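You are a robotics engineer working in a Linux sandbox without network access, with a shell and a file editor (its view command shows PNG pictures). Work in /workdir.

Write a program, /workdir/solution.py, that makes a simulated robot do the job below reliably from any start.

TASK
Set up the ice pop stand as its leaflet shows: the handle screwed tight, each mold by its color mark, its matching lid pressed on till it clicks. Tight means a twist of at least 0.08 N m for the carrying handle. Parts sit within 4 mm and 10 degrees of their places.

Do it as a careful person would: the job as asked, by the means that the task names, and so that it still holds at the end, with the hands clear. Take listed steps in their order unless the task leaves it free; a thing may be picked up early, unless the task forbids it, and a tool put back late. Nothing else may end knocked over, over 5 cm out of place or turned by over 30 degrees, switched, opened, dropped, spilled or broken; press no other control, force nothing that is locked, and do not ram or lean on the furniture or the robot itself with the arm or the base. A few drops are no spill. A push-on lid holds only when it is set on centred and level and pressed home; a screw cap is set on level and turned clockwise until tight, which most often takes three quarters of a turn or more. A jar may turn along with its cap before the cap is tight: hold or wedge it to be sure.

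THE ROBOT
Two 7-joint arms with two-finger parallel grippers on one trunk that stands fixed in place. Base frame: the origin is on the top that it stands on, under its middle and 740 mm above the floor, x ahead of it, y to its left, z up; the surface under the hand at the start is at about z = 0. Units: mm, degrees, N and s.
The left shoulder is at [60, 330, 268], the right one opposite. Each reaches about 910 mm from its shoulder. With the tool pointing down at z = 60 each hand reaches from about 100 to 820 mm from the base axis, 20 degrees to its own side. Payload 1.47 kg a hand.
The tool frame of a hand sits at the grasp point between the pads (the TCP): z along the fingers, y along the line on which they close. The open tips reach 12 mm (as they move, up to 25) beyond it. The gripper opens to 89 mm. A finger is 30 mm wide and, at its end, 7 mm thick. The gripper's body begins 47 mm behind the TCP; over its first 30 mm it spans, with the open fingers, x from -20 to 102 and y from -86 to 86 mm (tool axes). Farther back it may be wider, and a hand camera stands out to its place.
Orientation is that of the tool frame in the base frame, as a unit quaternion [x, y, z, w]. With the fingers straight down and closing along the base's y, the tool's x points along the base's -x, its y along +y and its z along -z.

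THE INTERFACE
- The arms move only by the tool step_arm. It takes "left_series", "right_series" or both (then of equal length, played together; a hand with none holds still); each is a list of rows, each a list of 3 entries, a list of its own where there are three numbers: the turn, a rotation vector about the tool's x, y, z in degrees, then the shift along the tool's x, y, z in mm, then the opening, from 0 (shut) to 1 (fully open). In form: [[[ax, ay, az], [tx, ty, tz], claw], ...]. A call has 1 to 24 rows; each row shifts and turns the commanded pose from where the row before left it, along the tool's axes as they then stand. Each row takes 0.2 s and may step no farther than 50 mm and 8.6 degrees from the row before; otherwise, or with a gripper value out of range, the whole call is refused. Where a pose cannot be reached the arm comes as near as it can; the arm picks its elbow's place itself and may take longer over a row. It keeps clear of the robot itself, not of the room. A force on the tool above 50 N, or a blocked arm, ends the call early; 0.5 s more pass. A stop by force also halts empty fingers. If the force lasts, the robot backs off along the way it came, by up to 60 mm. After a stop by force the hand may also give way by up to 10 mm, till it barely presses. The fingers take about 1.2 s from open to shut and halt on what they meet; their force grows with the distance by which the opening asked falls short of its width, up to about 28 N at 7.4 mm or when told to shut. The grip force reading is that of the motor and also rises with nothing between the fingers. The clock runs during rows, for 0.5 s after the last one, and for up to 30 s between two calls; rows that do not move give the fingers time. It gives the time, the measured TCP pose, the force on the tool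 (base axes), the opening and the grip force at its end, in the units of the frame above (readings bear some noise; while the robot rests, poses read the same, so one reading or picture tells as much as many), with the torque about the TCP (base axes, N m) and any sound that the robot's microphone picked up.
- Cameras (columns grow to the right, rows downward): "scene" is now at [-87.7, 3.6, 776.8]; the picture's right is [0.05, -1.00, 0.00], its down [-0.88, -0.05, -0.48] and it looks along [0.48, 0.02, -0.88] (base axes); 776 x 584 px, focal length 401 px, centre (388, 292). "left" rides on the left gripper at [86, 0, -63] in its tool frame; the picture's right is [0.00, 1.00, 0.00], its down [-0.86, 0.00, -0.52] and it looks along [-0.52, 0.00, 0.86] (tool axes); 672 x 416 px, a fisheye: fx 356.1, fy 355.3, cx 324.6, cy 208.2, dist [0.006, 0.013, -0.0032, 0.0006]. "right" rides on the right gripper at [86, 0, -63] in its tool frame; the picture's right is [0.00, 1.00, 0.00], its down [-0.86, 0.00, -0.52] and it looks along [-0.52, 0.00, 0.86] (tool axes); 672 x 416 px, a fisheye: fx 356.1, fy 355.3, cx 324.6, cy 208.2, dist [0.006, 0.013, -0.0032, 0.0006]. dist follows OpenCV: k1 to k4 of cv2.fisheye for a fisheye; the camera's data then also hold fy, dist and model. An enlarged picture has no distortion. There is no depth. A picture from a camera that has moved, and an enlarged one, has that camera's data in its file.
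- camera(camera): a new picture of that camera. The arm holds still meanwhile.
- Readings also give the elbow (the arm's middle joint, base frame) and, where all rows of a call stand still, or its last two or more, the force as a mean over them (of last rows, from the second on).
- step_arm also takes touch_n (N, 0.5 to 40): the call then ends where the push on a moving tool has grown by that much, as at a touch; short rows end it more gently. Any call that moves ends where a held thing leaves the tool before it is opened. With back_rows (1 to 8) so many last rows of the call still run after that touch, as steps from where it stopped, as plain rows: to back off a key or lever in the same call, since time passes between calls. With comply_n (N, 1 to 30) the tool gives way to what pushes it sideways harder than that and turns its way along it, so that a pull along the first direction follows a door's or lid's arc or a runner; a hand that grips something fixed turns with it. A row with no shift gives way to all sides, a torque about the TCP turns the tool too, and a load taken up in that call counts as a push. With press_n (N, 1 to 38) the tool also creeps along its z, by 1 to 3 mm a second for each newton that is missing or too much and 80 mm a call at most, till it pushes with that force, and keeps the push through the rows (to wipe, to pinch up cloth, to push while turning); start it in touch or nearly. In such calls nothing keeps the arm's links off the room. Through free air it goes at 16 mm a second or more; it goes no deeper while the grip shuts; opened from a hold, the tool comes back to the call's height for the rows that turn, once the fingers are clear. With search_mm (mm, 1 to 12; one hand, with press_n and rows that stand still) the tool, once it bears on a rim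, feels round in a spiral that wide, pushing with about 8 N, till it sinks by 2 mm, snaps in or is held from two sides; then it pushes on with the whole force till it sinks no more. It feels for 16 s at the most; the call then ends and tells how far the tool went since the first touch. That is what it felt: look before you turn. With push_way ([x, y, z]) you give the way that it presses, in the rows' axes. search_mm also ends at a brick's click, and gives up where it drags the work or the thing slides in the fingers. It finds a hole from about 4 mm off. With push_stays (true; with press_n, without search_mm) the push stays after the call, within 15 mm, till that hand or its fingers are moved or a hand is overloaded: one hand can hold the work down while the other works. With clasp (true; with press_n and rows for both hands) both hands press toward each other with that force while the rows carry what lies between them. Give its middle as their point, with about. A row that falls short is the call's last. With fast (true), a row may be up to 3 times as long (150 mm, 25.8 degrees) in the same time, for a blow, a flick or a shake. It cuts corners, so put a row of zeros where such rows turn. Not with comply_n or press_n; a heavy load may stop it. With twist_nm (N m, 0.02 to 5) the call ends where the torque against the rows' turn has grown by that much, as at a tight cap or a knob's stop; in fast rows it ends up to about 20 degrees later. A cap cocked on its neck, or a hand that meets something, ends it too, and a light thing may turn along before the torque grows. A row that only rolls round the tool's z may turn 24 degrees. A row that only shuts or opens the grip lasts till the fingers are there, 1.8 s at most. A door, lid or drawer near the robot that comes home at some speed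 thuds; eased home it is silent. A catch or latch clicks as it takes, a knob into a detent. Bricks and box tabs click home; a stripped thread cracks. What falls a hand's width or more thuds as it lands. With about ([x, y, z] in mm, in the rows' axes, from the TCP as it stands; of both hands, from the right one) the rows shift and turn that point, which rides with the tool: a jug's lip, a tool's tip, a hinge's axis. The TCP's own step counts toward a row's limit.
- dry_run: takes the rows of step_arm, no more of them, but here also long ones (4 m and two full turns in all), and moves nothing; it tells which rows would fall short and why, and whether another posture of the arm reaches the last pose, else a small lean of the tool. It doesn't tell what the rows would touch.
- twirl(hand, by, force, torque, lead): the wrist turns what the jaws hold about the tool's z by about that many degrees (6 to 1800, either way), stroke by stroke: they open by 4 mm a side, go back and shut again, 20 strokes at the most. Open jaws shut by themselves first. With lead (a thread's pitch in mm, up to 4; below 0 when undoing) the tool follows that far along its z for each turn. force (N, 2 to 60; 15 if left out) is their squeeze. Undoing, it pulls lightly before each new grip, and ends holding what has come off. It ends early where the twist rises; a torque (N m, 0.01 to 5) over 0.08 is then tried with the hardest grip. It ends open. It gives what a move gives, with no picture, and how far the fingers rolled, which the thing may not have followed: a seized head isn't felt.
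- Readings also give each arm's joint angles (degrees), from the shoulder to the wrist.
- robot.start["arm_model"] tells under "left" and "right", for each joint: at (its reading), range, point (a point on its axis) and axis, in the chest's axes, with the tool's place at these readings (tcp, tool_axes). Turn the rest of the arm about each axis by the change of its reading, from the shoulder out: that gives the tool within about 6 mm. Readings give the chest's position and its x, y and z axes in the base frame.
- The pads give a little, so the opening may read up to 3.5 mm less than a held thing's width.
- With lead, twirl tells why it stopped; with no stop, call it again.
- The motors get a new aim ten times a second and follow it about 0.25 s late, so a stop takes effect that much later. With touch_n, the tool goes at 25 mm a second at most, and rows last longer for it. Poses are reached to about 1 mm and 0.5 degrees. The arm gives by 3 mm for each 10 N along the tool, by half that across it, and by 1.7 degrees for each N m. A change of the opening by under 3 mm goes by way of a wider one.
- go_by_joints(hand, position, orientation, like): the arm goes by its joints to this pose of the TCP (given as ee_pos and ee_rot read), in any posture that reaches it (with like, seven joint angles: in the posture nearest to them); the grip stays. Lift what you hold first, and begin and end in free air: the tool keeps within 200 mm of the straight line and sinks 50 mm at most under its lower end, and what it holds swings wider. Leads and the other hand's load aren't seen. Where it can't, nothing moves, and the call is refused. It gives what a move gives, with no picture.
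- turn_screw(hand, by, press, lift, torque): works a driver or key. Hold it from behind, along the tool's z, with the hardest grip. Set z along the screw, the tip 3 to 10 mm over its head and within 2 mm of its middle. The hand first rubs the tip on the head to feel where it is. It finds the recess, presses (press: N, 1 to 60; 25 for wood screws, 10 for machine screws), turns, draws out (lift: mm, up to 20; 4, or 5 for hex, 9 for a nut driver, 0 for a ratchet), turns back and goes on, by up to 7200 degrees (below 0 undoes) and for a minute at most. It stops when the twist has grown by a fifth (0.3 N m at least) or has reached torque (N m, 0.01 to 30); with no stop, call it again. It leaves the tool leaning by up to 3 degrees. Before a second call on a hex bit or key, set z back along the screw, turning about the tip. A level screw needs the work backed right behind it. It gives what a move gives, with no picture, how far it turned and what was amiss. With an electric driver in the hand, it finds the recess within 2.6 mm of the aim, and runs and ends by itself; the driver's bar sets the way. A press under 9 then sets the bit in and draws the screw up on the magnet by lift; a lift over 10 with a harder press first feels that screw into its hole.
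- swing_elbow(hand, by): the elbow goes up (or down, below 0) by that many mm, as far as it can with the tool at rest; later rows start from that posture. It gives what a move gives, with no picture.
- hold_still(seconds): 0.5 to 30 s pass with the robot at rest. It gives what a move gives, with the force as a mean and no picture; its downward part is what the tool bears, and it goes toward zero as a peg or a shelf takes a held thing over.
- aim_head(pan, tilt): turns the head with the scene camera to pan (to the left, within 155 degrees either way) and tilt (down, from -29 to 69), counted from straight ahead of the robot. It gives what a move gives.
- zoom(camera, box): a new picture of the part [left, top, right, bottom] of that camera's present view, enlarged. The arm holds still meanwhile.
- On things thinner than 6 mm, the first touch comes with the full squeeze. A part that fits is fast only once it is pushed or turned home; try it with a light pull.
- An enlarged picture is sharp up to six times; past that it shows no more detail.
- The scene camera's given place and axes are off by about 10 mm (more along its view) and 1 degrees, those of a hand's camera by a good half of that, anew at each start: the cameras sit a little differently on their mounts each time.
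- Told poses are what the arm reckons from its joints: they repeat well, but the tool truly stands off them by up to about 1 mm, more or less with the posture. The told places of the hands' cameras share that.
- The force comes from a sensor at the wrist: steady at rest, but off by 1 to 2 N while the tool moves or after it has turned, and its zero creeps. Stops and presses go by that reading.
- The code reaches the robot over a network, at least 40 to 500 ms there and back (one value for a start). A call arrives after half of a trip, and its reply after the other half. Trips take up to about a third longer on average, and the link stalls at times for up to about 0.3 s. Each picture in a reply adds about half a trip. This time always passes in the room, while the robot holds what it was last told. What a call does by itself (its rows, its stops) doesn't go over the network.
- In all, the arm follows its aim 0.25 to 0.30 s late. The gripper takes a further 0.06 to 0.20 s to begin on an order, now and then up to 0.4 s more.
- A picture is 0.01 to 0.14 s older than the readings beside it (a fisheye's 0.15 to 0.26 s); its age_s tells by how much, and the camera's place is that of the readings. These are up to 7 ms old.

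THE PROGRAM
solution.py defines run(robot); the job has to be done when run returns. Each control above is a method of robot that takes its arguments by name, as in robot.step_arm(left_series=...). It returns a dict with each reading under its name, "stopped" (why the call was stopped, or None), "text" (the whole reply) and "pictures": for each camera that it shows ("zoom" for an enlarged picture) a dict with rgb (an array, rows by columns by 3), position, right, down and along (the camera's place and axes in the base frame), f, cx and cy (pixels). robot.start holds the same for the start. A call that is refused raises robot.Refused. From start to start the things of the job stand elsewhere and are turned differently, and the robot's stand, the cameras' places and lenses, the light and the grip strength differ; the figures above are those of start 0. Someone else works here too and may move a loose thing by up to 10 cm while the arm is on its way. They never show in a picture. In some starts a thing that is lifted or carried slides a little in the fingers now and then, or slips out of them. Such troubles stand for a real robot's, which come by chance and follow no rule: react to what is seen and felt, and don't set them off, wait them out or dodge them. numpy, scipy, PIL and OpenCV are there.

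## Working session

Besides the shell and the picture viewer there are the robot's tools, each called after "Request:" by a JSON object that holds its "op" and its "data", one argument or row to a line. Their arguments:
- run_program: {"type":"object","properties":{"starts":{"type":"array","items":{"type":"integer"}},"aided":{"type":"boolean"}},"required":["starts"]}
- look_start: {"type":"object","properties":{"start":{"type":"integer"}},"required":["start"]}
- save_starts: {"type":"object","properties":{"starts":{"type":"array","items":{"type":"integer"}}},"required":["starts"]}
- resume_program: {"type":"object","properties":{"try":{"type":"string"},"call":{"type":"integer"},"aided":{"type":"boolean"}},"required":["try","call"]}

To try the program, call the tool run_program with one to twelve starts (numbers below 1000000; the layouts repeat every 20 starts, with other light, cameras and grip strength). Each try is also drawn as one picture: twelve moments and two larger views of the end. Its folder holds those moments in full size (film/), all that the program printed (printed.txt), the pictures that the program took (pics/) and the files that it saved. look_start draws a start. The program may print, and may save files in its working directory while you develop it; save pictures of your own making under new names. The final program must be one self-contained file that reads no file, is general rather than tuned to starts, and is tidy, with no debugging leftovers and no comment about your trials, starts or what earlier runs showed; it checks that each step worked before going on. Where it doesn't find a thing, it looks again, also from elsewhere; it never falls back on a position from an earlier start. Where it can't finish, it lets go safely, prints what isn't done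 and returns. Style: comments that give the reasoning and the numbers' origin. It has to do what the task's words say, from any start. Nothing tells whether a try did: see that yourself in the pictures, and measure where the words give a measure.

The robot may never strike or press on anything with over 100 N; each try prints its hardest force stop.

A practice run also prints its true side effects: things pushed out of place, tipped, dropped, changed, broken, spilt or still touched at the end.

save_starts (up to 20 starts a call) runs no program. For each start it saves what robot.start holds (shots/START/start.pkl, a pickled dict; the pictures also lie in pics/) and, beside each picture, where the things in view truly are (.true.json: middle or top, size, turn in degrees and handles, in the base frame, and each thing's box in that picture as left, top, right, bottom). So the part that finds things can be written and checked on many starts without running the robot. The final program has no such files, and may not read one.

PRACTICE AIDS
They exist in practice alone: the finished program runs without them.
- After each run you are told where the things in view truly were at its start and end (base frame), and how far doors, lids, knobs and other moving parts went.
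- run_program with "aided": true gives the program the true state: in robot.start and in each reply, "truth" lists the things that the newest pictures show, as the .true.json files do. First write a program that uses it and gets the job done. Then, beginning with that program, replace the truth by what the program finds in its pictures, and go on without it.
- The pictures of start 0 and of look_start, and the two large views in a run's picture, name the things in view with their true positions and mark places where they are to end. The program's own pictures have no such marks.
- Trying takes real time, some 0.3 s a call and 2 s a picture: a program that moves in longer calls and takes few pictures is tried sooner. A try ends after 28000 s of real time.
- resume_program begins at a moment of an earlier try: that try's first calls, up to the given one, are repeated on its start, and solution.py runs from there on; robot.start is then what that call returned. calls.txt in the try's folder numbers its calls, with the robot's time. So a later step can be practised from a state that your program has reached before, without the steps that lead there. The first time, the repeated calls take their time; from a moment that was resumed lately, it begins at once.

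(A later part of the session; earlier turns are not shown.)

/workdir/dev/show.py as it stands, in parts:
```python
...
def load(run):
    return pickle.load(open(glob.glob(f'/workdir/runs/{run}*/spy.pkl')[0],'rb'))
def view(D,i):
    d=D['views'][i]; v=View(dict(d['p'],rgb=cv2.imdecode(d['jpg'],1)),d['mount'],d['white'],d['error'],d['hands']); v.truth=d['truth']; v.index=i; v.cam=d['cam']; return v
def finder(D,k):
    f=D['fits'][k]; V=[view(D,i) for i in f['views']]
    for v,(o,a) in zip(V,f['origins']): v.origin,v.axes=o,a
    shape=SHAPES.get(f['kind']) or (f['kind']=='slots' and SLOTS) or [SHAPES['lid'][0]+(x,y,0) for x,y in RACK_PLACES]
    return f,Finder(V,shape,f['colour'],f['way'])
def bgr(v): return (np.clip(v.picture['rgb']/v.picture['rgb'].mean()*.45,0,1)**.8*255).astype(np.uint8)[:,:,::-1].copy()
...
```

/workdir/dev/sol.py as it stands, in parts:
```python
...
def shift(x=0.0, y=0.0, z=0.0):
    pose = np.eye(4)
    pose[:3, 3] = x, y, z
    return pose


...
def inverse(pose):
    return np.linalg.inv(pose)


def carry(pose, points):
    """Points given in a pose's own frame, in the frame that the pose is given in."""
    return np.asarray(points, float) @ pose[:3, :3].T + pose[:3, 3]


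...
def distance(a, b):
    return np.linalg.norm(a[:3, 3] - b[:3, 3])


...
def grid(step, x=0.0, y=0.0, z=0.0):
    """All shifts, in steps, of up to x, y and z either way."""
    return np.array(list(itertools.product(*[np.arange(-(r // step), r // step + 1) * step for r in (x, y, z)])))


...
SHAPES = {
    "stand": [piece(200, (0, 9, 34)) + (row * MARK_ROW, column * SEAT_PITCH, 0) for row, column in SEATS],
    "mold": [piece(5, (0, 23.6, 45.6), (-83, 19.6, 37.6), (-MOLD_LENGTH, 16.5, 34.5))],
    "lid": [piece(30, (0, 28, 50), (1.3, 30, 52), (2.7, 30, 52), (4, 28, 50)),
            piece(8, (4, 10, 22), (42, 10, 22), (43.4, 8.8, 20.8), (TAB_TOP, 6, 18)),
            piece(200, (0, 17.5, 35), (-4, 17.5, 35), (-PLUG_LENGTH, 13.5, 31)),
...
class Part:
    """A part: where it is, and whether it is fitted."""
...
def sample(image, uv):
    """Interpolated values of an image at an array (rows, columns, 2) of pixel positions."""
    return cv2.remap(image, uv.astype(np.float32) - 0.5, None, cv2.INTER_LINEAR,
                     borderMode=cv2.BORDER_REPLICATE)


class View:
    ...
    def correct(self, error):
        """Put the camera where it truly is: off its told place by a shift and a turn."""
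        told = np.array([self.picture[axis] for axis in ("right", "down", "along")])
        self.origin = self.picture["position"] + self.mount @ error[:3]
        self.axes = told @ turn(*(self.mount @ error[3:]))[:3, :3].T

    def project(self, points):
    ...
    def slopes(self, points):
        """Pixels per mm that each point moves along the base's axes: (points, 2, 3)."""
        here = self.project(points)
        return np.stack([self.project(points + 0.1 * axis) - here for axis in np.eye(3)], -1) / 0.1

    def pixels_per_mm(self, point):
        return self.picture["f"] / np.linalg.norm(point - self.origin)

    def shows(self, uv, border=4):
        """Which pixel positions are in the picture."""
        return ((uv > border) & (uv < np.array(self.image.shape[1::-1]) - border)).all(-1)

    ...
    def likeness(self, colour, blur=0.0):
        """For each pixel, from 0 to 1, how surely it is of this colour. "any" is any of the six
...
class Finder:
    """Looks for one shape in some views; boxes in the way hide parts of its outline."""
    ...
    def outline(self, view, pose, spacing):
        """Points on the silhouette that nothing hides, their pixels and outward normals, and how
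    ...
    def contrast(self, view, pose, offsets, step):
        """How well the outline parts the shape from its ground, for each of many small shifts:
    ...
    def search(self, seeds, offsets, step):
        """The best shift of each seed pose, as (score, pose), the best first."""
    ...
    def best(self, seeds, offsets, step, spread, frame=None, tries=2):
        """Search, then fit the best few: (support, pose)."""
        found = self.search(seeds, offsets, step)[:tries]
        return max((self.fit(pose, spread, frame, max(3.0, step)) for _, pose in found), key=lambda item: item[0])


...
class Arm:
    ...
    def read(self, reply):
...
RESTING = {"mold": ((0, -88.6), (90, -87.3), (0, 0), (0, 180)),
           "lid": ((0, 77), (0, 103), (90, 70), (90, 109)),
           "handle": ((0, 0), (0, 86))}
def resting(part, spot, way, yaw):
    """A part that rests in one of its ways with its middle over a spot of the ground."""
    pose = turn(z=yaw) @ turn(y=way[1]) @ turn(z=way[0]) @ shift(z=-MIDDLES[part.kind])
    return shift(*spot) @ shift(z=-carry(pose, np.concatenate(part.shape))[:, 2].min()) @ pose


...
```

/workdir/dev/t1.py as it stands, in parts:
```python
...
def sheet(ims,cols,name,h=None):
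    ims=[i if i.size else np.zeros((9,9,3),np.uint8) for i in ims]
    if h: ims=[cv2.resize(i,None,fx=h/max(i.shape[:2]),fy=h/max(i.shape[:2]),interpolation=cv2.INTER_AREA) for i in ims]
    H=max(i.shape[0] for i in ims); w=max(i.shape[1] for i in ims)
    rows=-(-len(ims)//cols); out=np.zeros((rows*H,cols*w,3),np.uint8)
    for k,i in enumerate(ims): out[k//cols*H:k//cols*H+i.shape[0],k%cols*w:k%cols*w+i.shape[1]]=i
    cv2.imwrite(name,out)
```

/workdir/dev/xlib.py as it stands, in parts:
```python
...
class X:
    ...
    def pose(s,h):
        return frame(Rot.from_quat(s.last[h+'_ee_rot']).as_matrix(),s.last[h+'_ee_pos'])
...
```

```bash
cd /workdir; ls -la runs/017_start104; tail -3 runs/017_start104/printed.txt | cut -c1-200; tail -2 runs/017_start104/calls.txt; for s in 101 102 103 105 107 108 109; do echo "== $s"; grep -E "Trouble|Error|heard: [^s]|hunt|put_back" runs/017_start$s/printed.txt | cut -c1-190 | uniq -c; done
```

```text
total 1368
drwxr-xr-x  4 agent agent    4096 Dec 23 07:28 .
drwxr-xr-x 27 agent agent    4096 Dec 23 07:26 ..
-rw-r--r--  1 agent agent     522 Jan  1  1970 calls.txt
drwxr-xr-x  2 agent agent    4096 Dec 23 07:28 film
-rw-r--r--  1 agent agent 1280562 Jan  1  1970 film.png
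drwxr-xr-x  2 agent agent    4096 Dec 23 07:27 pics
-rw-r--r--  1 agent agent    2807 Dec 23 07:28 printed.txt
-rw-r--r--  1 agent agent   93276 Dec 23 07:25 solution.py
   fit26 mold blue v9(s9) s0.69 [419.1 270.5  22.6] h-1 err[ 0.6 -0.2  0.5] tilt 89/89 0.8s
   fit27 mold pink v9(s9) s0.81 [ 317.3 -274.2   22. ] h3 err[-1.3  0.3 -0. ] tilt 89/89 0.9s
   fit28 mold purple v9(s9) s0.92 [244.2 184.   22.5] h-0 err[ 0.7 -0.3  0.5] tilt 89/89 0.9s
28 61.4 s go_by_joints
29 61.8 s zoom
== 101
      1 Trouble: the yellow mold is no longer there.
      1 [68 t227] hunt yellow mold
== 102
== 103
      1 Trouble: the left arm has no clear way.
      1    [135 t377] step_arm right [ 319.4 -151.3  201.4] F[1.5 1.7 2.7] w0.0 stopped in row 12 (right hand): the held thing left the tool heard: thud
      1 Trouble: the pink mold slipped out of the right hand.
      1 [138 t381] hunt pink mold
      1 Trouble: the black mold is no longer there.
      1 [207 t522] hunt black mold
== 105
      1 Trouble: the left arm has no clear way.
      1 Trouble: the fingers did not get round the purple mold.
      1    [231 t580] step_arm right [268.  135.3 215. ] F[-0.4  0.6  0.2] w0.0 stopped in row 14 (right hand): the held thing left the tool heard: thud
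      1 Trouble: the green mold slipped out of the right hand.
      1 [235 t587] hunt green mold
== 107
      1 Trouble: the yellow mold is no longer there.
      1 [65 t226] hunt yellow mold
      3 Trouble: the right arm fell short: None.
      1 [245 t613] put_back right
      3 Trouble: the right arm fell short: None.
      1 [271 t690] put_back right
      2 Trouble: the right arm fell short: None.
      1 [293 t756] put_back right
== 108
      1 Trouble: the handle is no longer there.
      1 [35 t88] hunt handle
      2 Trouble: there is no room to take the handle.
      1 Trouble: the handle is not quite where it was.
      1 Trouble: the handle is no longer there.
      1 [56 t178] hunt handle
      1 Trouble: there is no room to take the handle.
      2 Trouble: the handle is not quite where it was.
      3 Trouble: the black mold stuck on its way into the slot.
      1 [222 t567] put_back left
      1 [231 t590] hunt black mold
      1 Trouble: the black mold is no longer there.
      1 [243 t625] hunt black mold
      1 Trouble: there is no room to take the black mold.
      1 [294 t800] hunt black mold
      1 Trouble: the black mold was not found.
      1 [345 t977] hunt black mold
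      1 Trouble: the black mold was not found.
      1 [403 t1175] hunt black mold
      1 Trouble: the left arm has no clear way.
== 109
      3 Trouble: the left arm has no clear way.
      1 [44 t110] put_back right
      3 Trouble: the left arm has no clear way.
      1 [65 t159] put_back right
      1 Trouble: the left arm has no clear way.
      1    [82 t202] step_arm right [ 381.7 -356.   296.4] F[-0.2  1.9  0.9] w0.0 stopped in row 14 (right hand): the held thing left the tool heard: thud
      1 Trouble: the handle slipped out of the right hand.
      3 Trouble: the black mold stuck on its way into the slot.
      1 [235 t543] put_back left
      1 Trouble: the black mold stuck on its way into the slot.
      1 Trouble: the black mold is not seen in its place.
      1 [285 t658] hunt black mold
      1 Trouble: the right arm fell short: None.
      1 [295 t685] hunt black mold
      1 Trouble: the right arm fell short: None.
      1 [305 t712] hunt black mold
      1 Trouble: the right arm fell short: None.
      1 Trouble: the stand is not where it was.
```

```bash
cd /workdir && python3 - <<'E'
import re
def show(s,a,b,pat=None):
    L=open(f'runs/017_start{s}/printed.txt').read().split('\n')
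    for l in L[a:b]:
        if '(s1)' in l and ('lid' in l or 'mold' in l): continue
        print(l[:170])
L=open('runs/017_start108/printed.txt').read().split('\n')
for i,l in enumerate(L[:140]):
    if 'handle' in l or l.startswith('['): print(i,l[:140])
E
```

```text
8    fit8 handle None v0(s1) s0.57 [ 240.7 -133.4   10. ] h-0 err[-218.4   34.6   -0.5] tilt 0/0 0.1s
34    fit31 handle None v9(s9) s0.57 [537.3 213.6   9.6] h0 err[ 78.3 381.6  -0.9] tilt 0/0 1.1s
35 [30 t64] pick handle
36    fit32 handle None v10(l1) s0.48 [537.7 214.3   9.6] h0 err[ 78.7 382.3  -0.9] tilt 0/0 0.1s
37    fit33 handle None v10(l1) s0.51 [543.2 200.9   9.6] h8 err[ 84.2 368.8  -0.9] tilt 0/0 0.3s
38 Trouble: the handle is no longer there.
39 [33 t84] look_round
60 [35 t88] hunt handle
61    fit54 handle None v12(s1) s0.28 [351.5  25.6  17.4] h-88 err[-104.3  122.3  -61.1] tilt 87/0 0.0s
62    fit55 handle None v12(s1) s0.79 [359.7  -4.6  17.6] h88 err[-97.  234.5 -57.9] tilt 85/0 0.0s
63    fit56 handle None v12(s1) s0.90 [495.9 272.8  19. ] h-90 err[ 36.7 369.5 -57.7] tilt 86/0 0.0s
64    fit57 handle None v12(s1) s0.45 [377.  -87.2  20. ] h-173 err[-153.    72.5  -61.1] tilt 89/0 0.0s
65    fit58 handle None v12(s1) s0.67 [517.1 174.1  20.1] h86 err[ 63.1 413.4 -64.3] tilt 92/0 0.0s
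66    fit59 handle None v12(s1) s0.15 [257.7 -91.5  17.7] h1 err[-129.9   77.6  -61.2] tilt 88/0 0.0s
67    fit60 handle None v12(s1) s0.50 [297.7   3.8  38.8] h0 err[-165.4  172.9   28.2] tilt 3/0 0.0s
68 [36 t88] locate handle 
69    fit61 handle None v15(l3) s0.61 [511.6 115.2  18.2] h91 err[ 52.1 354.5 -58.2] tilt 86/0 0.9s
70    fit62 handle None v15(l3) s0.60 [509.4 296.7  14.4] h-85 err[ 54.6 394.3 -79. ] tilt 99/0 2.7s
71 [43 t136] pick handle
72 Trouble: there is no room to take the handle.
73 [43 t136] look_round
76    fit65 handle None v16(s1) s0.46 [518.6 116.9  18.2] h95 err[ 53.  355.8 -58.2] tilt 86/0 0.0s
77    fit66 handle None v16(s1) s0.58 [520.1 124.9  18.2] h97 err[ 52.  363.6 -58.2] tilt 86/0 0.1s
96 [45 t150] pick handle
97 Trouble: there is no room to take the handle.
98 [45 t150] look_round
101    fit87 handle None v17(s1) s0.58 [520.2 125.4  18.2] h97 err[ 52.5 364.1 -58.2] tilt 86/0 0.0s
102    fit88 handle None v17(s1) s0.66 [525.3 128.   18.2] h108 err[ 44.3 363.8 -58.2] tilt 86/0 0.1s
120 [46 t150] pick handle
121    fit106 handle None v18(l1) s0.55 [525.  126.9  18.3] h108 err[ 44.6 362.9 -58.1] tilt 86/0 0.1s
122    fit107 handle None v18(l1) s0.63 [517.3 115.3  18.2] h100 err[ 46.3 353.6 -58.2] tilt 86/0 0.4s
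123 Trouble: the handle is not quite where it was.
124 [49 t160] look_round
127    fit110 handle None v19(s1) s0.46 [522.1 115.6  18.2] h102 err[ 48.4 353.4 -58.2] tilt 86/0 0.0s
128    fit111 handle None v19(s1) s0.75 [503.5 118.5  18.2] h96 err[ 37.4 357.4 -58.2] tilt 86/0 0.1s
```

```bash
cd /workdir && awk '/pick black mold/{f=1} f&&n<60{ if(!(/\(s1\)/)){print; n++} }' runs/017_start108/printed.txt | cut -c1-170 | head -42
```

```text
[181 t480] pick black mold
   fit244 mold black v58(r1) s0.98 [ 244.4 -169.4   22.2] h-0 err[0.9 0.6 0.1] tilt 89/89 0.2s
   fit245 mold black v59(r1) s1.00 [ 244.1 -169.6   21.9] h0 err[ 0.6  0.6 -0.1] tilt 89/89 0.2s
[189 t495] hand_over right
   fit246 mold black v61(l2) s0.72 [ 320.6 -184.9  236.1] h-90 err[-0.1  0.1  1.7] tilt 36/38 0.2s
   fit247 mold black v61(l2) s0.65 [ 320.6 -185.2  235.7] h-90 err[-0.2  1.5  0.2] tilt 33/38 0.3s
[201 t522] seat_mold left 
   fit248 stand any v62(l1) s1.00 [292.8   5.4  37.3] h1 err[-0.2 -0.6 -0.2] tilt 0/0 0.2s
   fit249 mold black v62(l1) s0.78 [259.    5.5 191.3] h-179 err[ 0.1 -1.3 -0.2] tilt 1/2 0.1s
   fit250 stand any v63(l1) s1.00 [292.9   5.4  37.3] h1 err[-0.1 -0.6 -0.2] tilt 0/0 0.2s
   fit251 mold black v63(l1) s0.69 [260.1   3.9 131.6] h-178 err[ 1.3 -0.7 -0.9] tilt 3/1 0.1s
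   fit252 mold black v63(l1) s0.70 [262.6   4.  129.5] h-179 err[ 2.6 -0.6 -2.9] tilt 1/1 0.2s
   [205 t528] step_arm left [262.1   5.3 124.7] F[0.1 0.4 0.6] w45.5 stopped in row 5 (left hand): TOUCH 
Trouble: the black mold stuck on its way into the slot.
[206 t530] look_round
[209 t540] seat_mold left 
   fit268 stand any v65(l1) s0.99 [292.7   5.7  37.3] h1 err[-0.3 -0.3 -0.2] tilt 0/0 0.1s
   fit269 mold black v65(l1) s0.62 [256.    3.8 192.7] h-179 err[ 1.7 -1.   0.2] tilt 0/3 0.1s
   fit270 mold black v65(l1) s0.61 [257.9   3.7 190.9] h-179 err[ 3.1 -1.  -1.6] tilt 1/3 0.2s
   fit271 stand any v66(l1) s0.99 [292.6   5.3  37.3] h1 err[-0.4 -0.7 -0.2] tilt 0/0 0.2s
   fit272 mold black v66(l1) s0.66 [262.2   6.  131.3] h180 err[-1.  -1.9 -0.9] tilt 6/3 0.1s
   fit273 mold black v66(l1) s0.63 [271.6   6.  123.2] h-179 err[ 4.5 -1.5 -8.5] tilt 11/3 0.2s
   [213 t547] step_arm left [259.8   4.4 124.9] F[-0.1  0.3  1.1] w45.5 stopped in row 5 (left hand): TOUCH 
Trouble: the black mold stuck on its way into the slot.
[214 t549] look_round
[217 t559] seat_mold left 
   fit288 stand any v68(l1) s1.00 [292.9   5.6  37.3] h1 err[-0.1 -0.4 -0.2] tilt 0/0 0.1s
   fit289 mold black v68(l1) s0.77 [256.7   3.2 192.3] h-178 err[ 0.8 -0.9 -1.2] tilt 2/3 0.0s
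   fit290 stand any v69(l1) s1.00 [292.6   5.3  37.3] h1 err[-0.4 -0.7 -0.2] tilt 0/0 0.2s
   fit291 mold black v69(l1) s0.67 [260.6   4.7 132.6] h-179 err[ 1.7 -1.3 -1.9] tilt 3/1 0.1s
   fit292 mold black v69(l1) s0.62 [264.1   5.2 129.8] h-179 err[ 3.7 -1.  -4.7] tilt 1/1 0.2s
   [221 t565] step_arm left [260.5   5.2 125.1] F[0.5 0.  0.7] w45.5 stopped in row 5 (left hand): TOUCH 
Trouble: the black mold stuck on its way into the slot.
[222 t567] put_back left
   [226 t582] step_arm left [ 287.6 -170.3   98.4] F[0.4 0.4 0.8] w45.5 stopped in row 11 (left hand): TOUCH 
[228 t584] look_round
[231 t590] hunt black mold
[232 t590] locate black mold 
   fit319 mold black v74(r3) s0.12 [ 332.4 -117.8   18.6] h84 err[ 42.6  10.8 -34.7] tilt 90/0 0.6s
   fit320 mold black v74(r3) s0.61 [ 291.3 -170.8   95.4] h-2 err[-0.5  0.  -0.1] tilt 1/0 1.2s
[238 t608] pick black mold
   fit321 mold black v75(r1) s0.59 [ 291.1 -170.4   95.6] h-1 err[-0.7  0.4  0.1] tilt 1/0 0.2s
```

```bash
cd /workdir/dev && python3 show.py 017_start108 s560 v0 f249 f251 f269 f320 f321
```

```text
(no output)
```

View /workdir/pics/a.png

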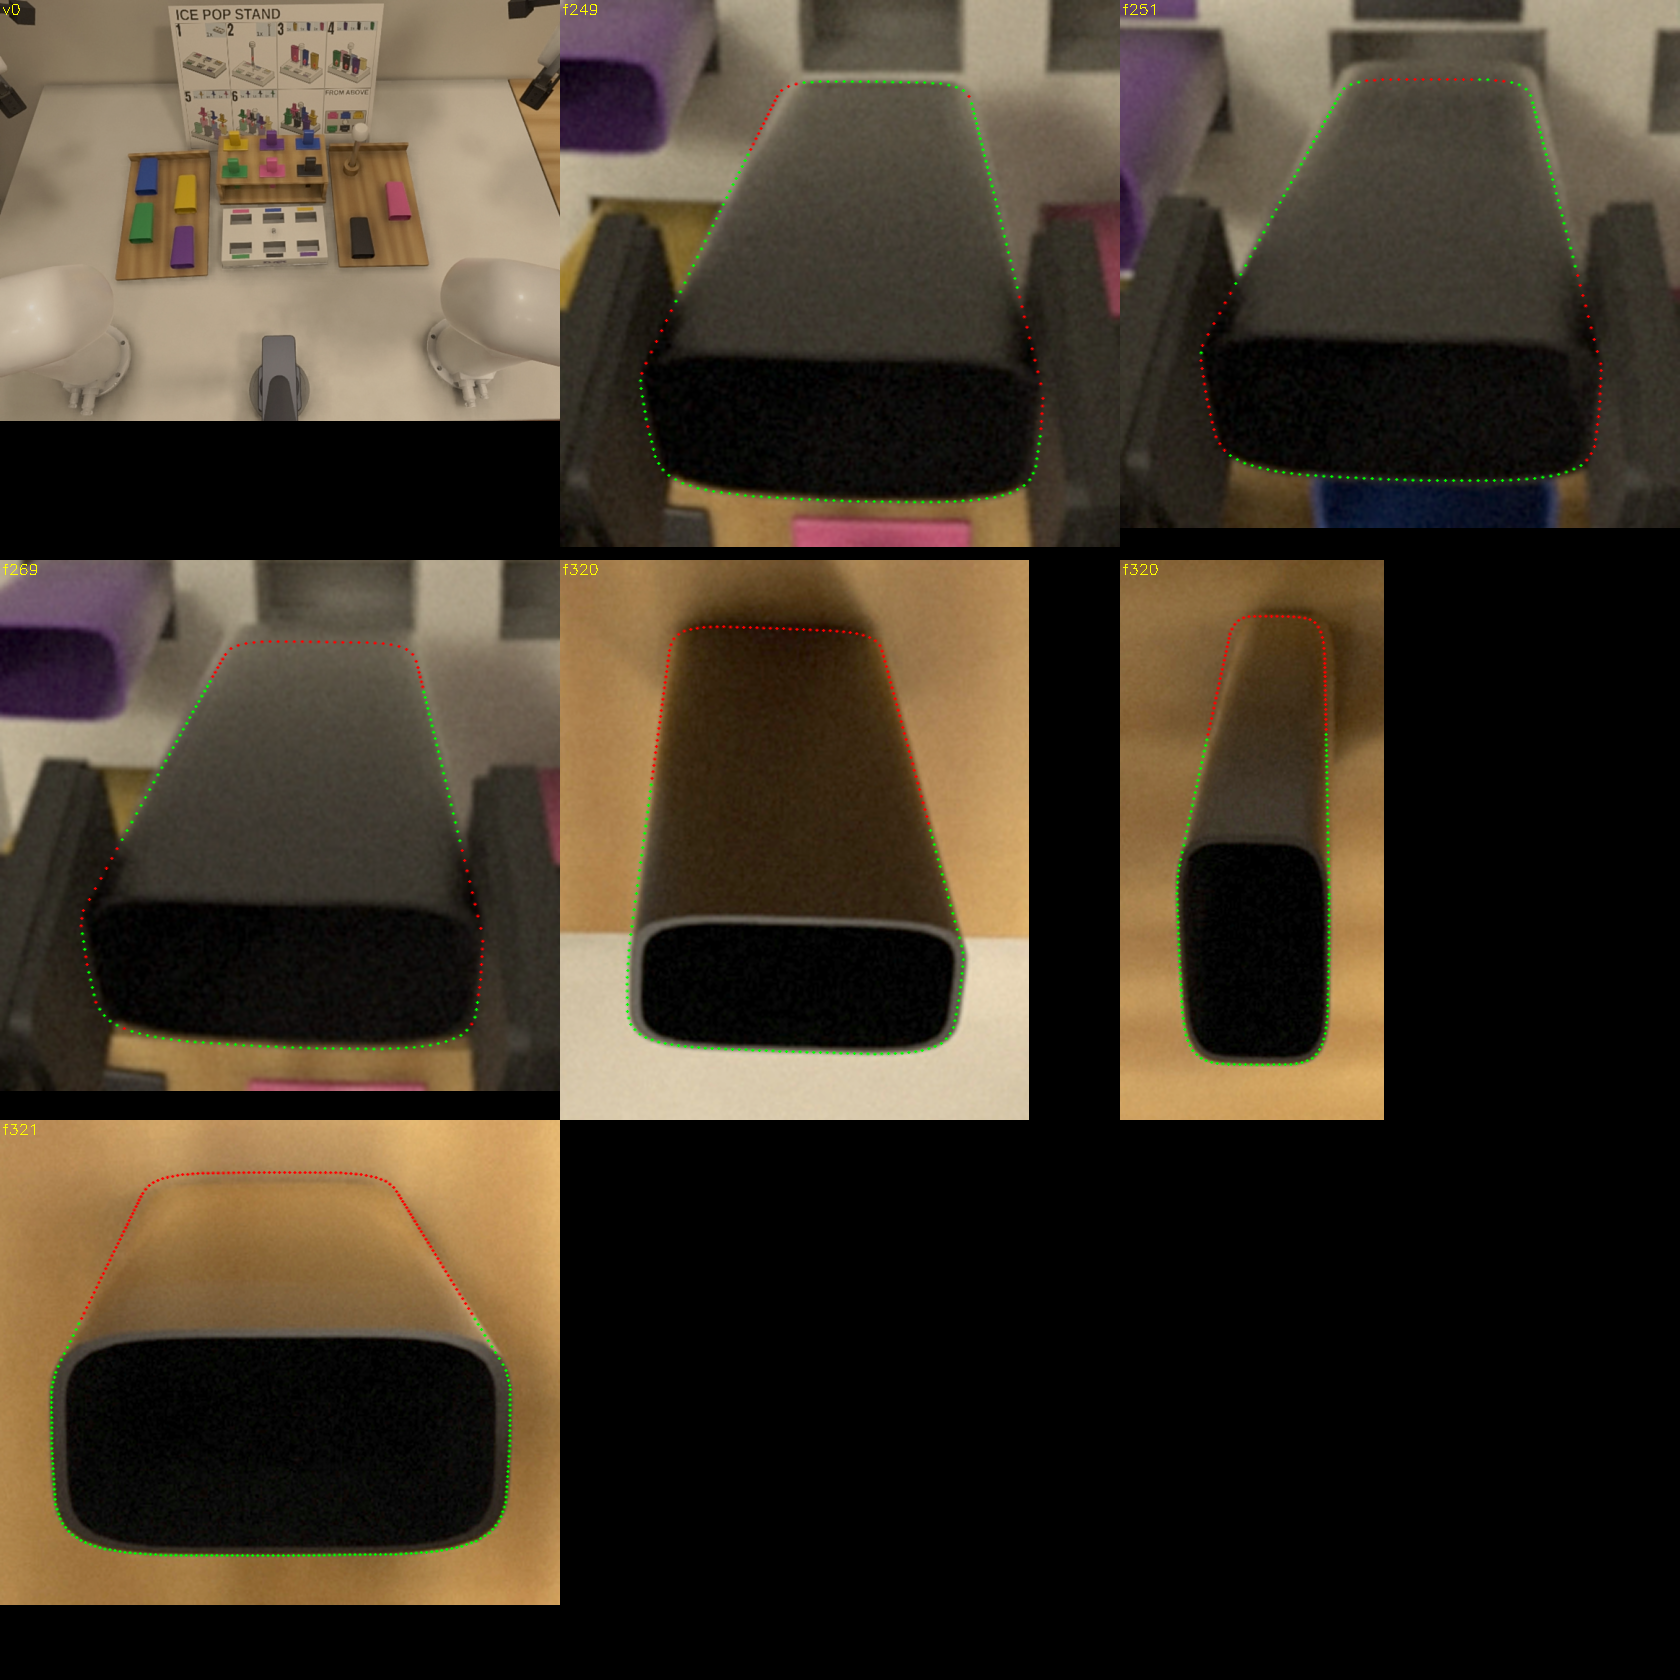

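```bash
cd /workdir/dev && cat > hs.py <<'E'
from show import *
import glob
ims=[]
for run in sys.argv[1:]:
    D=load(run); v=view(D,9); t=[t for t in v.truth if t['name']=='carrying handle'][0]
    c=np.array(t['centre']); uv=v.project(np.array([c+(0,0,80),c-(0,0,80)])); a=(uv.min(0)-30).astype(int); b=(uv.max(0)+30).astype(int)
    im=(np.clip(v.image[max(a[1],0):b[1],max(a[0],0):b[0]]*.8,0,1)*255).astype(np.uint8)[:,:,::-1]; ims.append(cv2.resize(im,None,fx=3,fy=3,interpolation=cv2.INTER_CUBIC))
    print(run,v.image.shape,round(v.picture['f']),round(v.pixels_per_mm(c),2),[round(f['support'],2) for f in D['fits'][:34] if f['kind']=='handle'])
sheet(ims,len(ims),'/workdir/pics/a.png')
E
python3 hs.py 017_start108 017_start101 017_start102 017_start103 017_start105 017_start107 017_start109
```

```text
017_start108 (584, 776, 3) 580 0.64 [np.float64(0.57), np.float64(0.57), np.float64(0.48), np.float64(0.51)]
017_start101 (584, 776, 3) 577 0.67 [np.float64(0.83), np.float64(0.87), np.float64(0.98), np.float64(0.97)]
017_start102 (584, 776, 3) 576 0.63 [np.float64(0.9), np.float64(0.88), np.float64(0.94), np.float64(0.96)]
017_start103 (584, 776, 3) 581 0.68 [np.float64(0.75), np.float64(0.78), np.float64(0.93), np.float64(0.93)]
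017_start105 (584, 776, 3) 578 0.68 [np.float64(0.91), np.float64(0.9), np.float64(0.99), np.float64(0.98)]
017_start107 (584, 776, 3) 580 0.68 [np.float64(0.98), np.float64(0.88), np.float64(0.98), np.float64(0.96)]
017_start109 (584, 776, 3) 577 0.68 [np.float64(0.98), np.float64(0.83), np.float64(0.99), np.float64(0.96)]
```

View /workdir/pics/a.png

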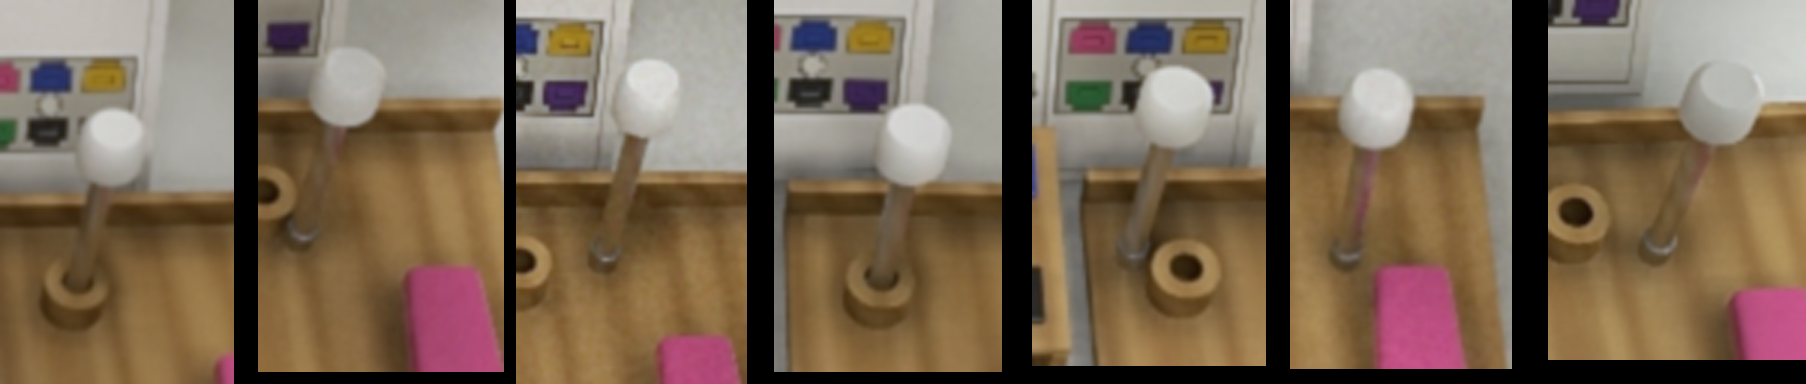

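```bash
cd /workdir/dev && cat > hs2.py <<'E'
from show import *
import glob
def scores(v,pose,offsets,step):
    out=[]
    for shape,white in ((SHAPES['handle'],False),):
        F=Finder([v],shape,None); scale=v.pixels_per_mm(pose[:3,3])
        pts,uv,n,whole=F.outline(v,pose,4*scale)
        if not len(pts): return np.zeros((3,len(offsets)))
        knob=carry(inverse(pose),pts)[:,2]>116.9
        uv=uv+(offsets@v.slopes(pts).reshape(-1,3).T).reshape(len(offsets),-1,2)
        reach=max(1.5,.6*step*scale); im=v.likeness(None,.5*round(reach))
        ins=sample(im,uv-reach*n); across=np.linalg.norm(ins-sample(im,uv+reach*n),axis=2)
        way=1.5*reach*n[:,::-1]*(1,-1); along=np.linalg.norm(sample(im,uv-way)-sample(im,uv+way),axis=2)
        a=(across-along)/(across+along+.04)*v.shows(uv)
        ins=sample(im,uv-2*reach*n); pale=np.clip(1.6-6*np.ptp(ins,axis=2)/(ins.max(2)+.02),0,1)*np.clip((ins.min(2)-.35)/.2,0,1)
        k=a[:,knob].sum(1)/max(knob.sum(),12); s=a[:,~knob].sum(1)/max((~knob).sum(),25); kp=(a*pale)[:,knob].sum(1)/max(knob.sum(),12)
        return np.array([a.mean(1),np.minimum(k,s),np.minimum(kp,s),np.minimum(kp,s)+.5*(kp+s)/2,np.sqrt(np.maximum(kp,0)*np.maximum(s,0))])
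H=Part('handle',None)
def test(v,ways,name):
    t=[t for t in v.truth if t['name']=='carrying handle']
    if not t: print(name,'no truth'); return
    t=t[0]; x,y=np.meshgrid(np.arange(90,600,56.),np.arange(-440,440,56.)); spots=np.c_[x.ravel(),y.ravel(),np.full(x.size,10.)]
    spots=spots[v.shows(v.project(spots))]; off=grid(3,28,28); R=[]
    for way in ways:
        for yaw in (range(0,360,8) if way[1] else (0,)):
            sh=resting(H,(0,0,0),way,yaw)
            for s in spots:
                p=shift(*s)@sh; sc=scores(v,p,off,3.)
                if len(sc)==5: R.append([(sc[m].max(),*carry(shift(*off[sc[m].argmax()])@p,(0,0,71.5))) for m in range(5)])
    R=np.array(R); out=[]
    for m in range(5):
        r=R[:,m][np.argsort(-R[:,m,0])]; found=[]; true=None
        for e in r:
            if all(np.linalg.norm(e[1:]-f[1:])>25 for f in found):
                found.append(e)
                if np.linalg.norm(e[1:3]-np.array(t['centre'][:2]))<22 and abs(e[3]-t['centre'][2])<25: true=len(found); break
                if len(found)>60: break
        other=next(e for e in r if np.linalg.norm(e[1:3]-np.array(t['centre'][:2]))>40)
        out.append(f"{true}:{found[-1][0]:.2f}/{other[0]:.2f}")
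    print(name,t['tilt'],*out)
if __name__=='__main__':
    for run in sys.argv[2:]:
        D=load(run.split(':')[0]); test(view(D,int(run.split(':')[1]) if ':' in run else 9),RESTING['handle'][:int(sys.argv[1])],run)
E
python3 hs2.py 1 017_start108 017_start108:0 017_start101 017_start102 017_start103 017_start105 017_start107 017_start109 016_start34 016_start45 016_start21:0 011_start14; grep -n "rack any" ../runs/017_start109/printed.txt | awk '{print $5}' | tr '\n' ' '
```

```text
017_start108 0 7:0.17/0.26 None:0.01/0.19 None:0.01/0.19 19:0.12/0.30 19:0.09/0.23
017_start108:0 0 7:0.17/0.26 None:0.01/0.22 None:0.01/0.22 20:0.11/0.33 18:0.09/0.24
017_start101 0 None:0.05/0.26 None:0.02/0.18 None:0.01/0.18 None:0.03/0.30 None:0.02/0.23
017_start102 0 1:0.34/0.33 1:0.33/0.19 1:0.33/0.17 1:0.51/0.27 1:0.34/0.21
017_start103 0 1:0.28/0.23 5:0.13/0.22 4:0.13/0.18 2:0.26/0.28 1:0.22/0.21
017_start105 0 1:0.36/0.24 1:0.20/0.19 1:0.20/0.18 1:0.37/0.28 1:0.32/0.22
017_start107 0 1:0.42/0.33 1:0.33/0.18 1:0.33/0.16 1:0.54/0.24 1:0.41/0.19
017_start109 0 6:0.20/0.28 1:0.19/0.19 1:0.19/0.19 2:0.29/0.30 2:0.20/0.23
016_start34 0 None:0.05/0.26 None:0.02/0.16 None:0.02/0.14 None:0.03/0.25 None:0.02/0.20
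016_start45 0 1:0.33/0.29 1:0.26/0.18 1:0.26/0.18 1:0.42/0.28 1:0.32/0.21
016_start21:0 0 1:0.27/0.25 4:0.15/0.18 2:0.15/0.15 1:0.28/0.26 1:0.24/0.21
011_start14 0 1:0.36/0.28 1:0.29/0.18 1:0.26/0.18 1:0.39/0.30 1:0.27/0.24
v0(s1) v9(s1) v12(s1) v12(s1) v13(s1) v13(s1) v14(s1) v14(s1) v17(s1) v17(s1) v18(s1) v18(s1) v19(s1) v19(s1) v56(s1) v56(s1) v59(s1) v59(s1) v62(s1) v62(s1) v69(s1) v69(s1) v75(s1) v75(s1) v79(s1) v79(s1) v83(s1) v83(s1) v105(s1) v105(s1) v116(s1) 
```

```bash
cd /workdir/dev && cat > hs3.py <<'E'
from show import *
H=Part('handle',None)
def test(V,name,way):
    t=[t for v in V for t in v.truth if t['name']=='carrying handle'][0]
    x,y=np.meshgrid(np.arange(90,600,28.),np.arange(-440,440,28.)); spots=np.c_[x.ravel(),y.ravel(),np.full(x.size,10.)]
    t0=time.time(); F=Finder(V,H.shape,None,way); r=F.search([shift(*s) for s in spots],grid(3,14,14),3.); found=[]
    for s,p in r:
        if len(found)<8 and all(distance(p,q)>25 for _,q in found): found.append((s,p))
    t1=time.time()-t0; out=[]
    for s,p in found:
        su,q=F.best([p],grid(2,8,8),2,(5,5,1,.1,.1,6)); out.append(f"{'*' if np.linalg.norm(q[:2,3]-t['centre'][:2])<5 else ''}{s:.2f}/{su:.2f}")
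    print(name,*out,f'{t1:.1f}s')
for run in sys.argv[1:]:
    D=load(run); V=[view(D,i) for i in range(1,10)]
    for v in V: v.correct(next(d['error'] for d in D['views'][::-1] if d['cam']==v.cam))
    way=[f for f in D['fits'] if f['kind']=='mold'][0]['way']
    test(V,run,way[:3])
E
python3 hs3.py 017_start108 017_start101 017_start102 017_start103 017_start105 017_start107 017_start109 016_start34
```

```text
017_start108 *0.19/0.76 0.10/0.64 0.08/0.47 0.08/0.52 0.08/0.45 0.07/0.55 0.07/0.56 0.05/0.46 12.8s
017_start101 *0.17/0.85 0.12/0.60 0.11/0.60 0.09/0.55 0.09/0.52 0.07/0.52 0.06/0.60 0.06/0.56 13.2s
017_start102 *0.25/0.87 0.13/0.65 0.09/0.55 0.09/0.49 0.08/0.40 0.08/0.49 0.06/0.41 0.06/0.38 14.2s
017_start103 *0.15/0.77 0.12/0.52 0.11/0.52 0.10/0.46 0.09/0.52 0.09/0.52 0.09/0.56 0.09/0.28 12.6s
017_start105 *0.20/0.91 0.11/0.49 0.10/0.44 0.09/0.50 0.08/0.49 0.08/0.46 0.07/0.46 0.05/0.54 13.6s
017_start107 *0.24/0.88 0.11/0.51 0.11/0.45 0.10/0.59 0.07/0.57 0.07/0.52 0.06/0.49 0.05/0.71 13.1s
017_start109 *0.40/0.83 0.14/0.47 0.11/0.49 0.10/0.49 0.09/0.53 0.08/0.34 0.08/0.37 0.08/0.54 12.4s
016_start34 *0.10/0.82 0.09/0.55 0.07/0.48 0.07/0.53 0.05/0.54 0.04/0.49 0.04/0.48 0.04/0.28 10.8s
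```

```bash
cd /workdir/dev && cat > hs4.py <<'E'
from show import *
import collections
def sharp(F,p,step):
    t,c=sum(F.contrast(v,p,np.zeros((1,3)),step) for v in F.views); return (t/np.maximum(c,1))[0]
S=collections.defaultdict(list)
for run in sys.argv[1:]:
    D=load(run)
    for k,f in enumerate(D['fits']):
        if f['kind']!='handle': continue
        f,F=finder(D,k); ts=[t for v in F.views[::-1] for t in v.truth if t['name']=='carrying handle']
        e=np.linalg.norm(carry(f['pose'],(0,0,71.5))-ts[0]['centre']) if ts else 99
        if 5<e<25 and F.views[-1].cam!='scene': continue
        S[F.views[-1].cam=='scene',min(len(F.views),2),e<25].append((f['support'],sharp(F,f['pose'],1.),sharp(F,f['pose'],2.)))
for k,v in sorted(S.items()):
    v=np.array(v); print('scene' if k[0] else 'hand',k[1],'true' if k[2] else 'false',len(v),*[np.percentile(v[:,i],[0,10,50,90,100]) for i in range(3)])
E
python3 hs4.py 017_start108 017_start101 017_start102 017_start103 017_start105 017_start107 017_start109 016_start34
```

```text
hand 1 false 10 [0.48 0.5  0.6  0.77 0.8 ] [-0.03 -0.02  0.1   0.33  0.35] [-0.04 -0.01  0.11  0.37  0.42]
hand 1 true 24 [0.78 0.87 0.96 0.99 1.  ] [0.26 0.39 0.51 0.62 0.65] [0.27 0.39 0.48 0.55 0.61]
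hand 2 false 4 [0.6  0.6  0.63 0.64 0.64] [0.13 0.15 0.2  0.26 0.28] [0.17 0.19 0.25 0.31 0.33]
hand 2 true 18 [0.99 0.99 1.   1.   1.  ] [0.37 0.38 0.42 0.53 0.6 ] [0.28 0.31 0.36 0.44 0.52]
scene 1 false 38 [0.1  0.39 0.67 0.79 0.9 ] [-0.3   0.    0.26  0.33  0.43] [-0.3   0.    0.26  0.33  0.43]
scene 1 true 12 [0.75 0.86 0.97 1.   1.  ] [0.22 0.22 0.37 0.74 0.76] [0.22 0.22 0.37 0.74 0.75]
scene 2 false 1 [0.57 0.57 0.57 0.57 0.57] [0.1 0.1 0.1 0.1 0.1] [0.1 0.1 0.1 0.1 0.1]
scene 2 true 7 [0.78 0.81 0.87 0.89 0.9 ] [0.12 0.14 0.22 0.31 0.41] [0.12 0.14 0.22 0.31 0.41]
```

```bash
cd /workdir/dev && grep -h "slots" ../runs/017_start*/printed.txt | awk '{print $5}' | sort | uniq -c | tr '\n' ' '; python3 hs2.py 2 017_start109:56; python3 - <<'E'
from show import *
D=load('017_start109'); v=view(D,56); cv2.imwrite('/workdir/pics/a.png',cv2.resize(bgr(v),None,fx=1.3,fy=1.3))
E
sed -n '36,52p' ../runs/017_start109/printed.txt | cut -c1-150 | grep -v "(s1)"
```

```text
     30 s1.00 017_start109:56 86 3:0.46/0.60 None:0.16/0.38 None:0.14/0.36 None:0.22/0.56 47:0.19/0.40
[30 t65] pick handle
   fit32 handle None v10(r1) s0.99 [ 342.2 -213.4    9.5] h1 err[ 0.2 -0.5 -1. ] tilt 0/0 0.1s
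   fit33 handle None v11(r1) s0.96 [ 342.2 -213.4    9.6] h1 err[ 0.2 -0.4 -0.9] tilt 0/0 0.1s
[38 t96] hold_stand left 
Trouble: the left arm has no clear way.
[39 t99] look_round
```

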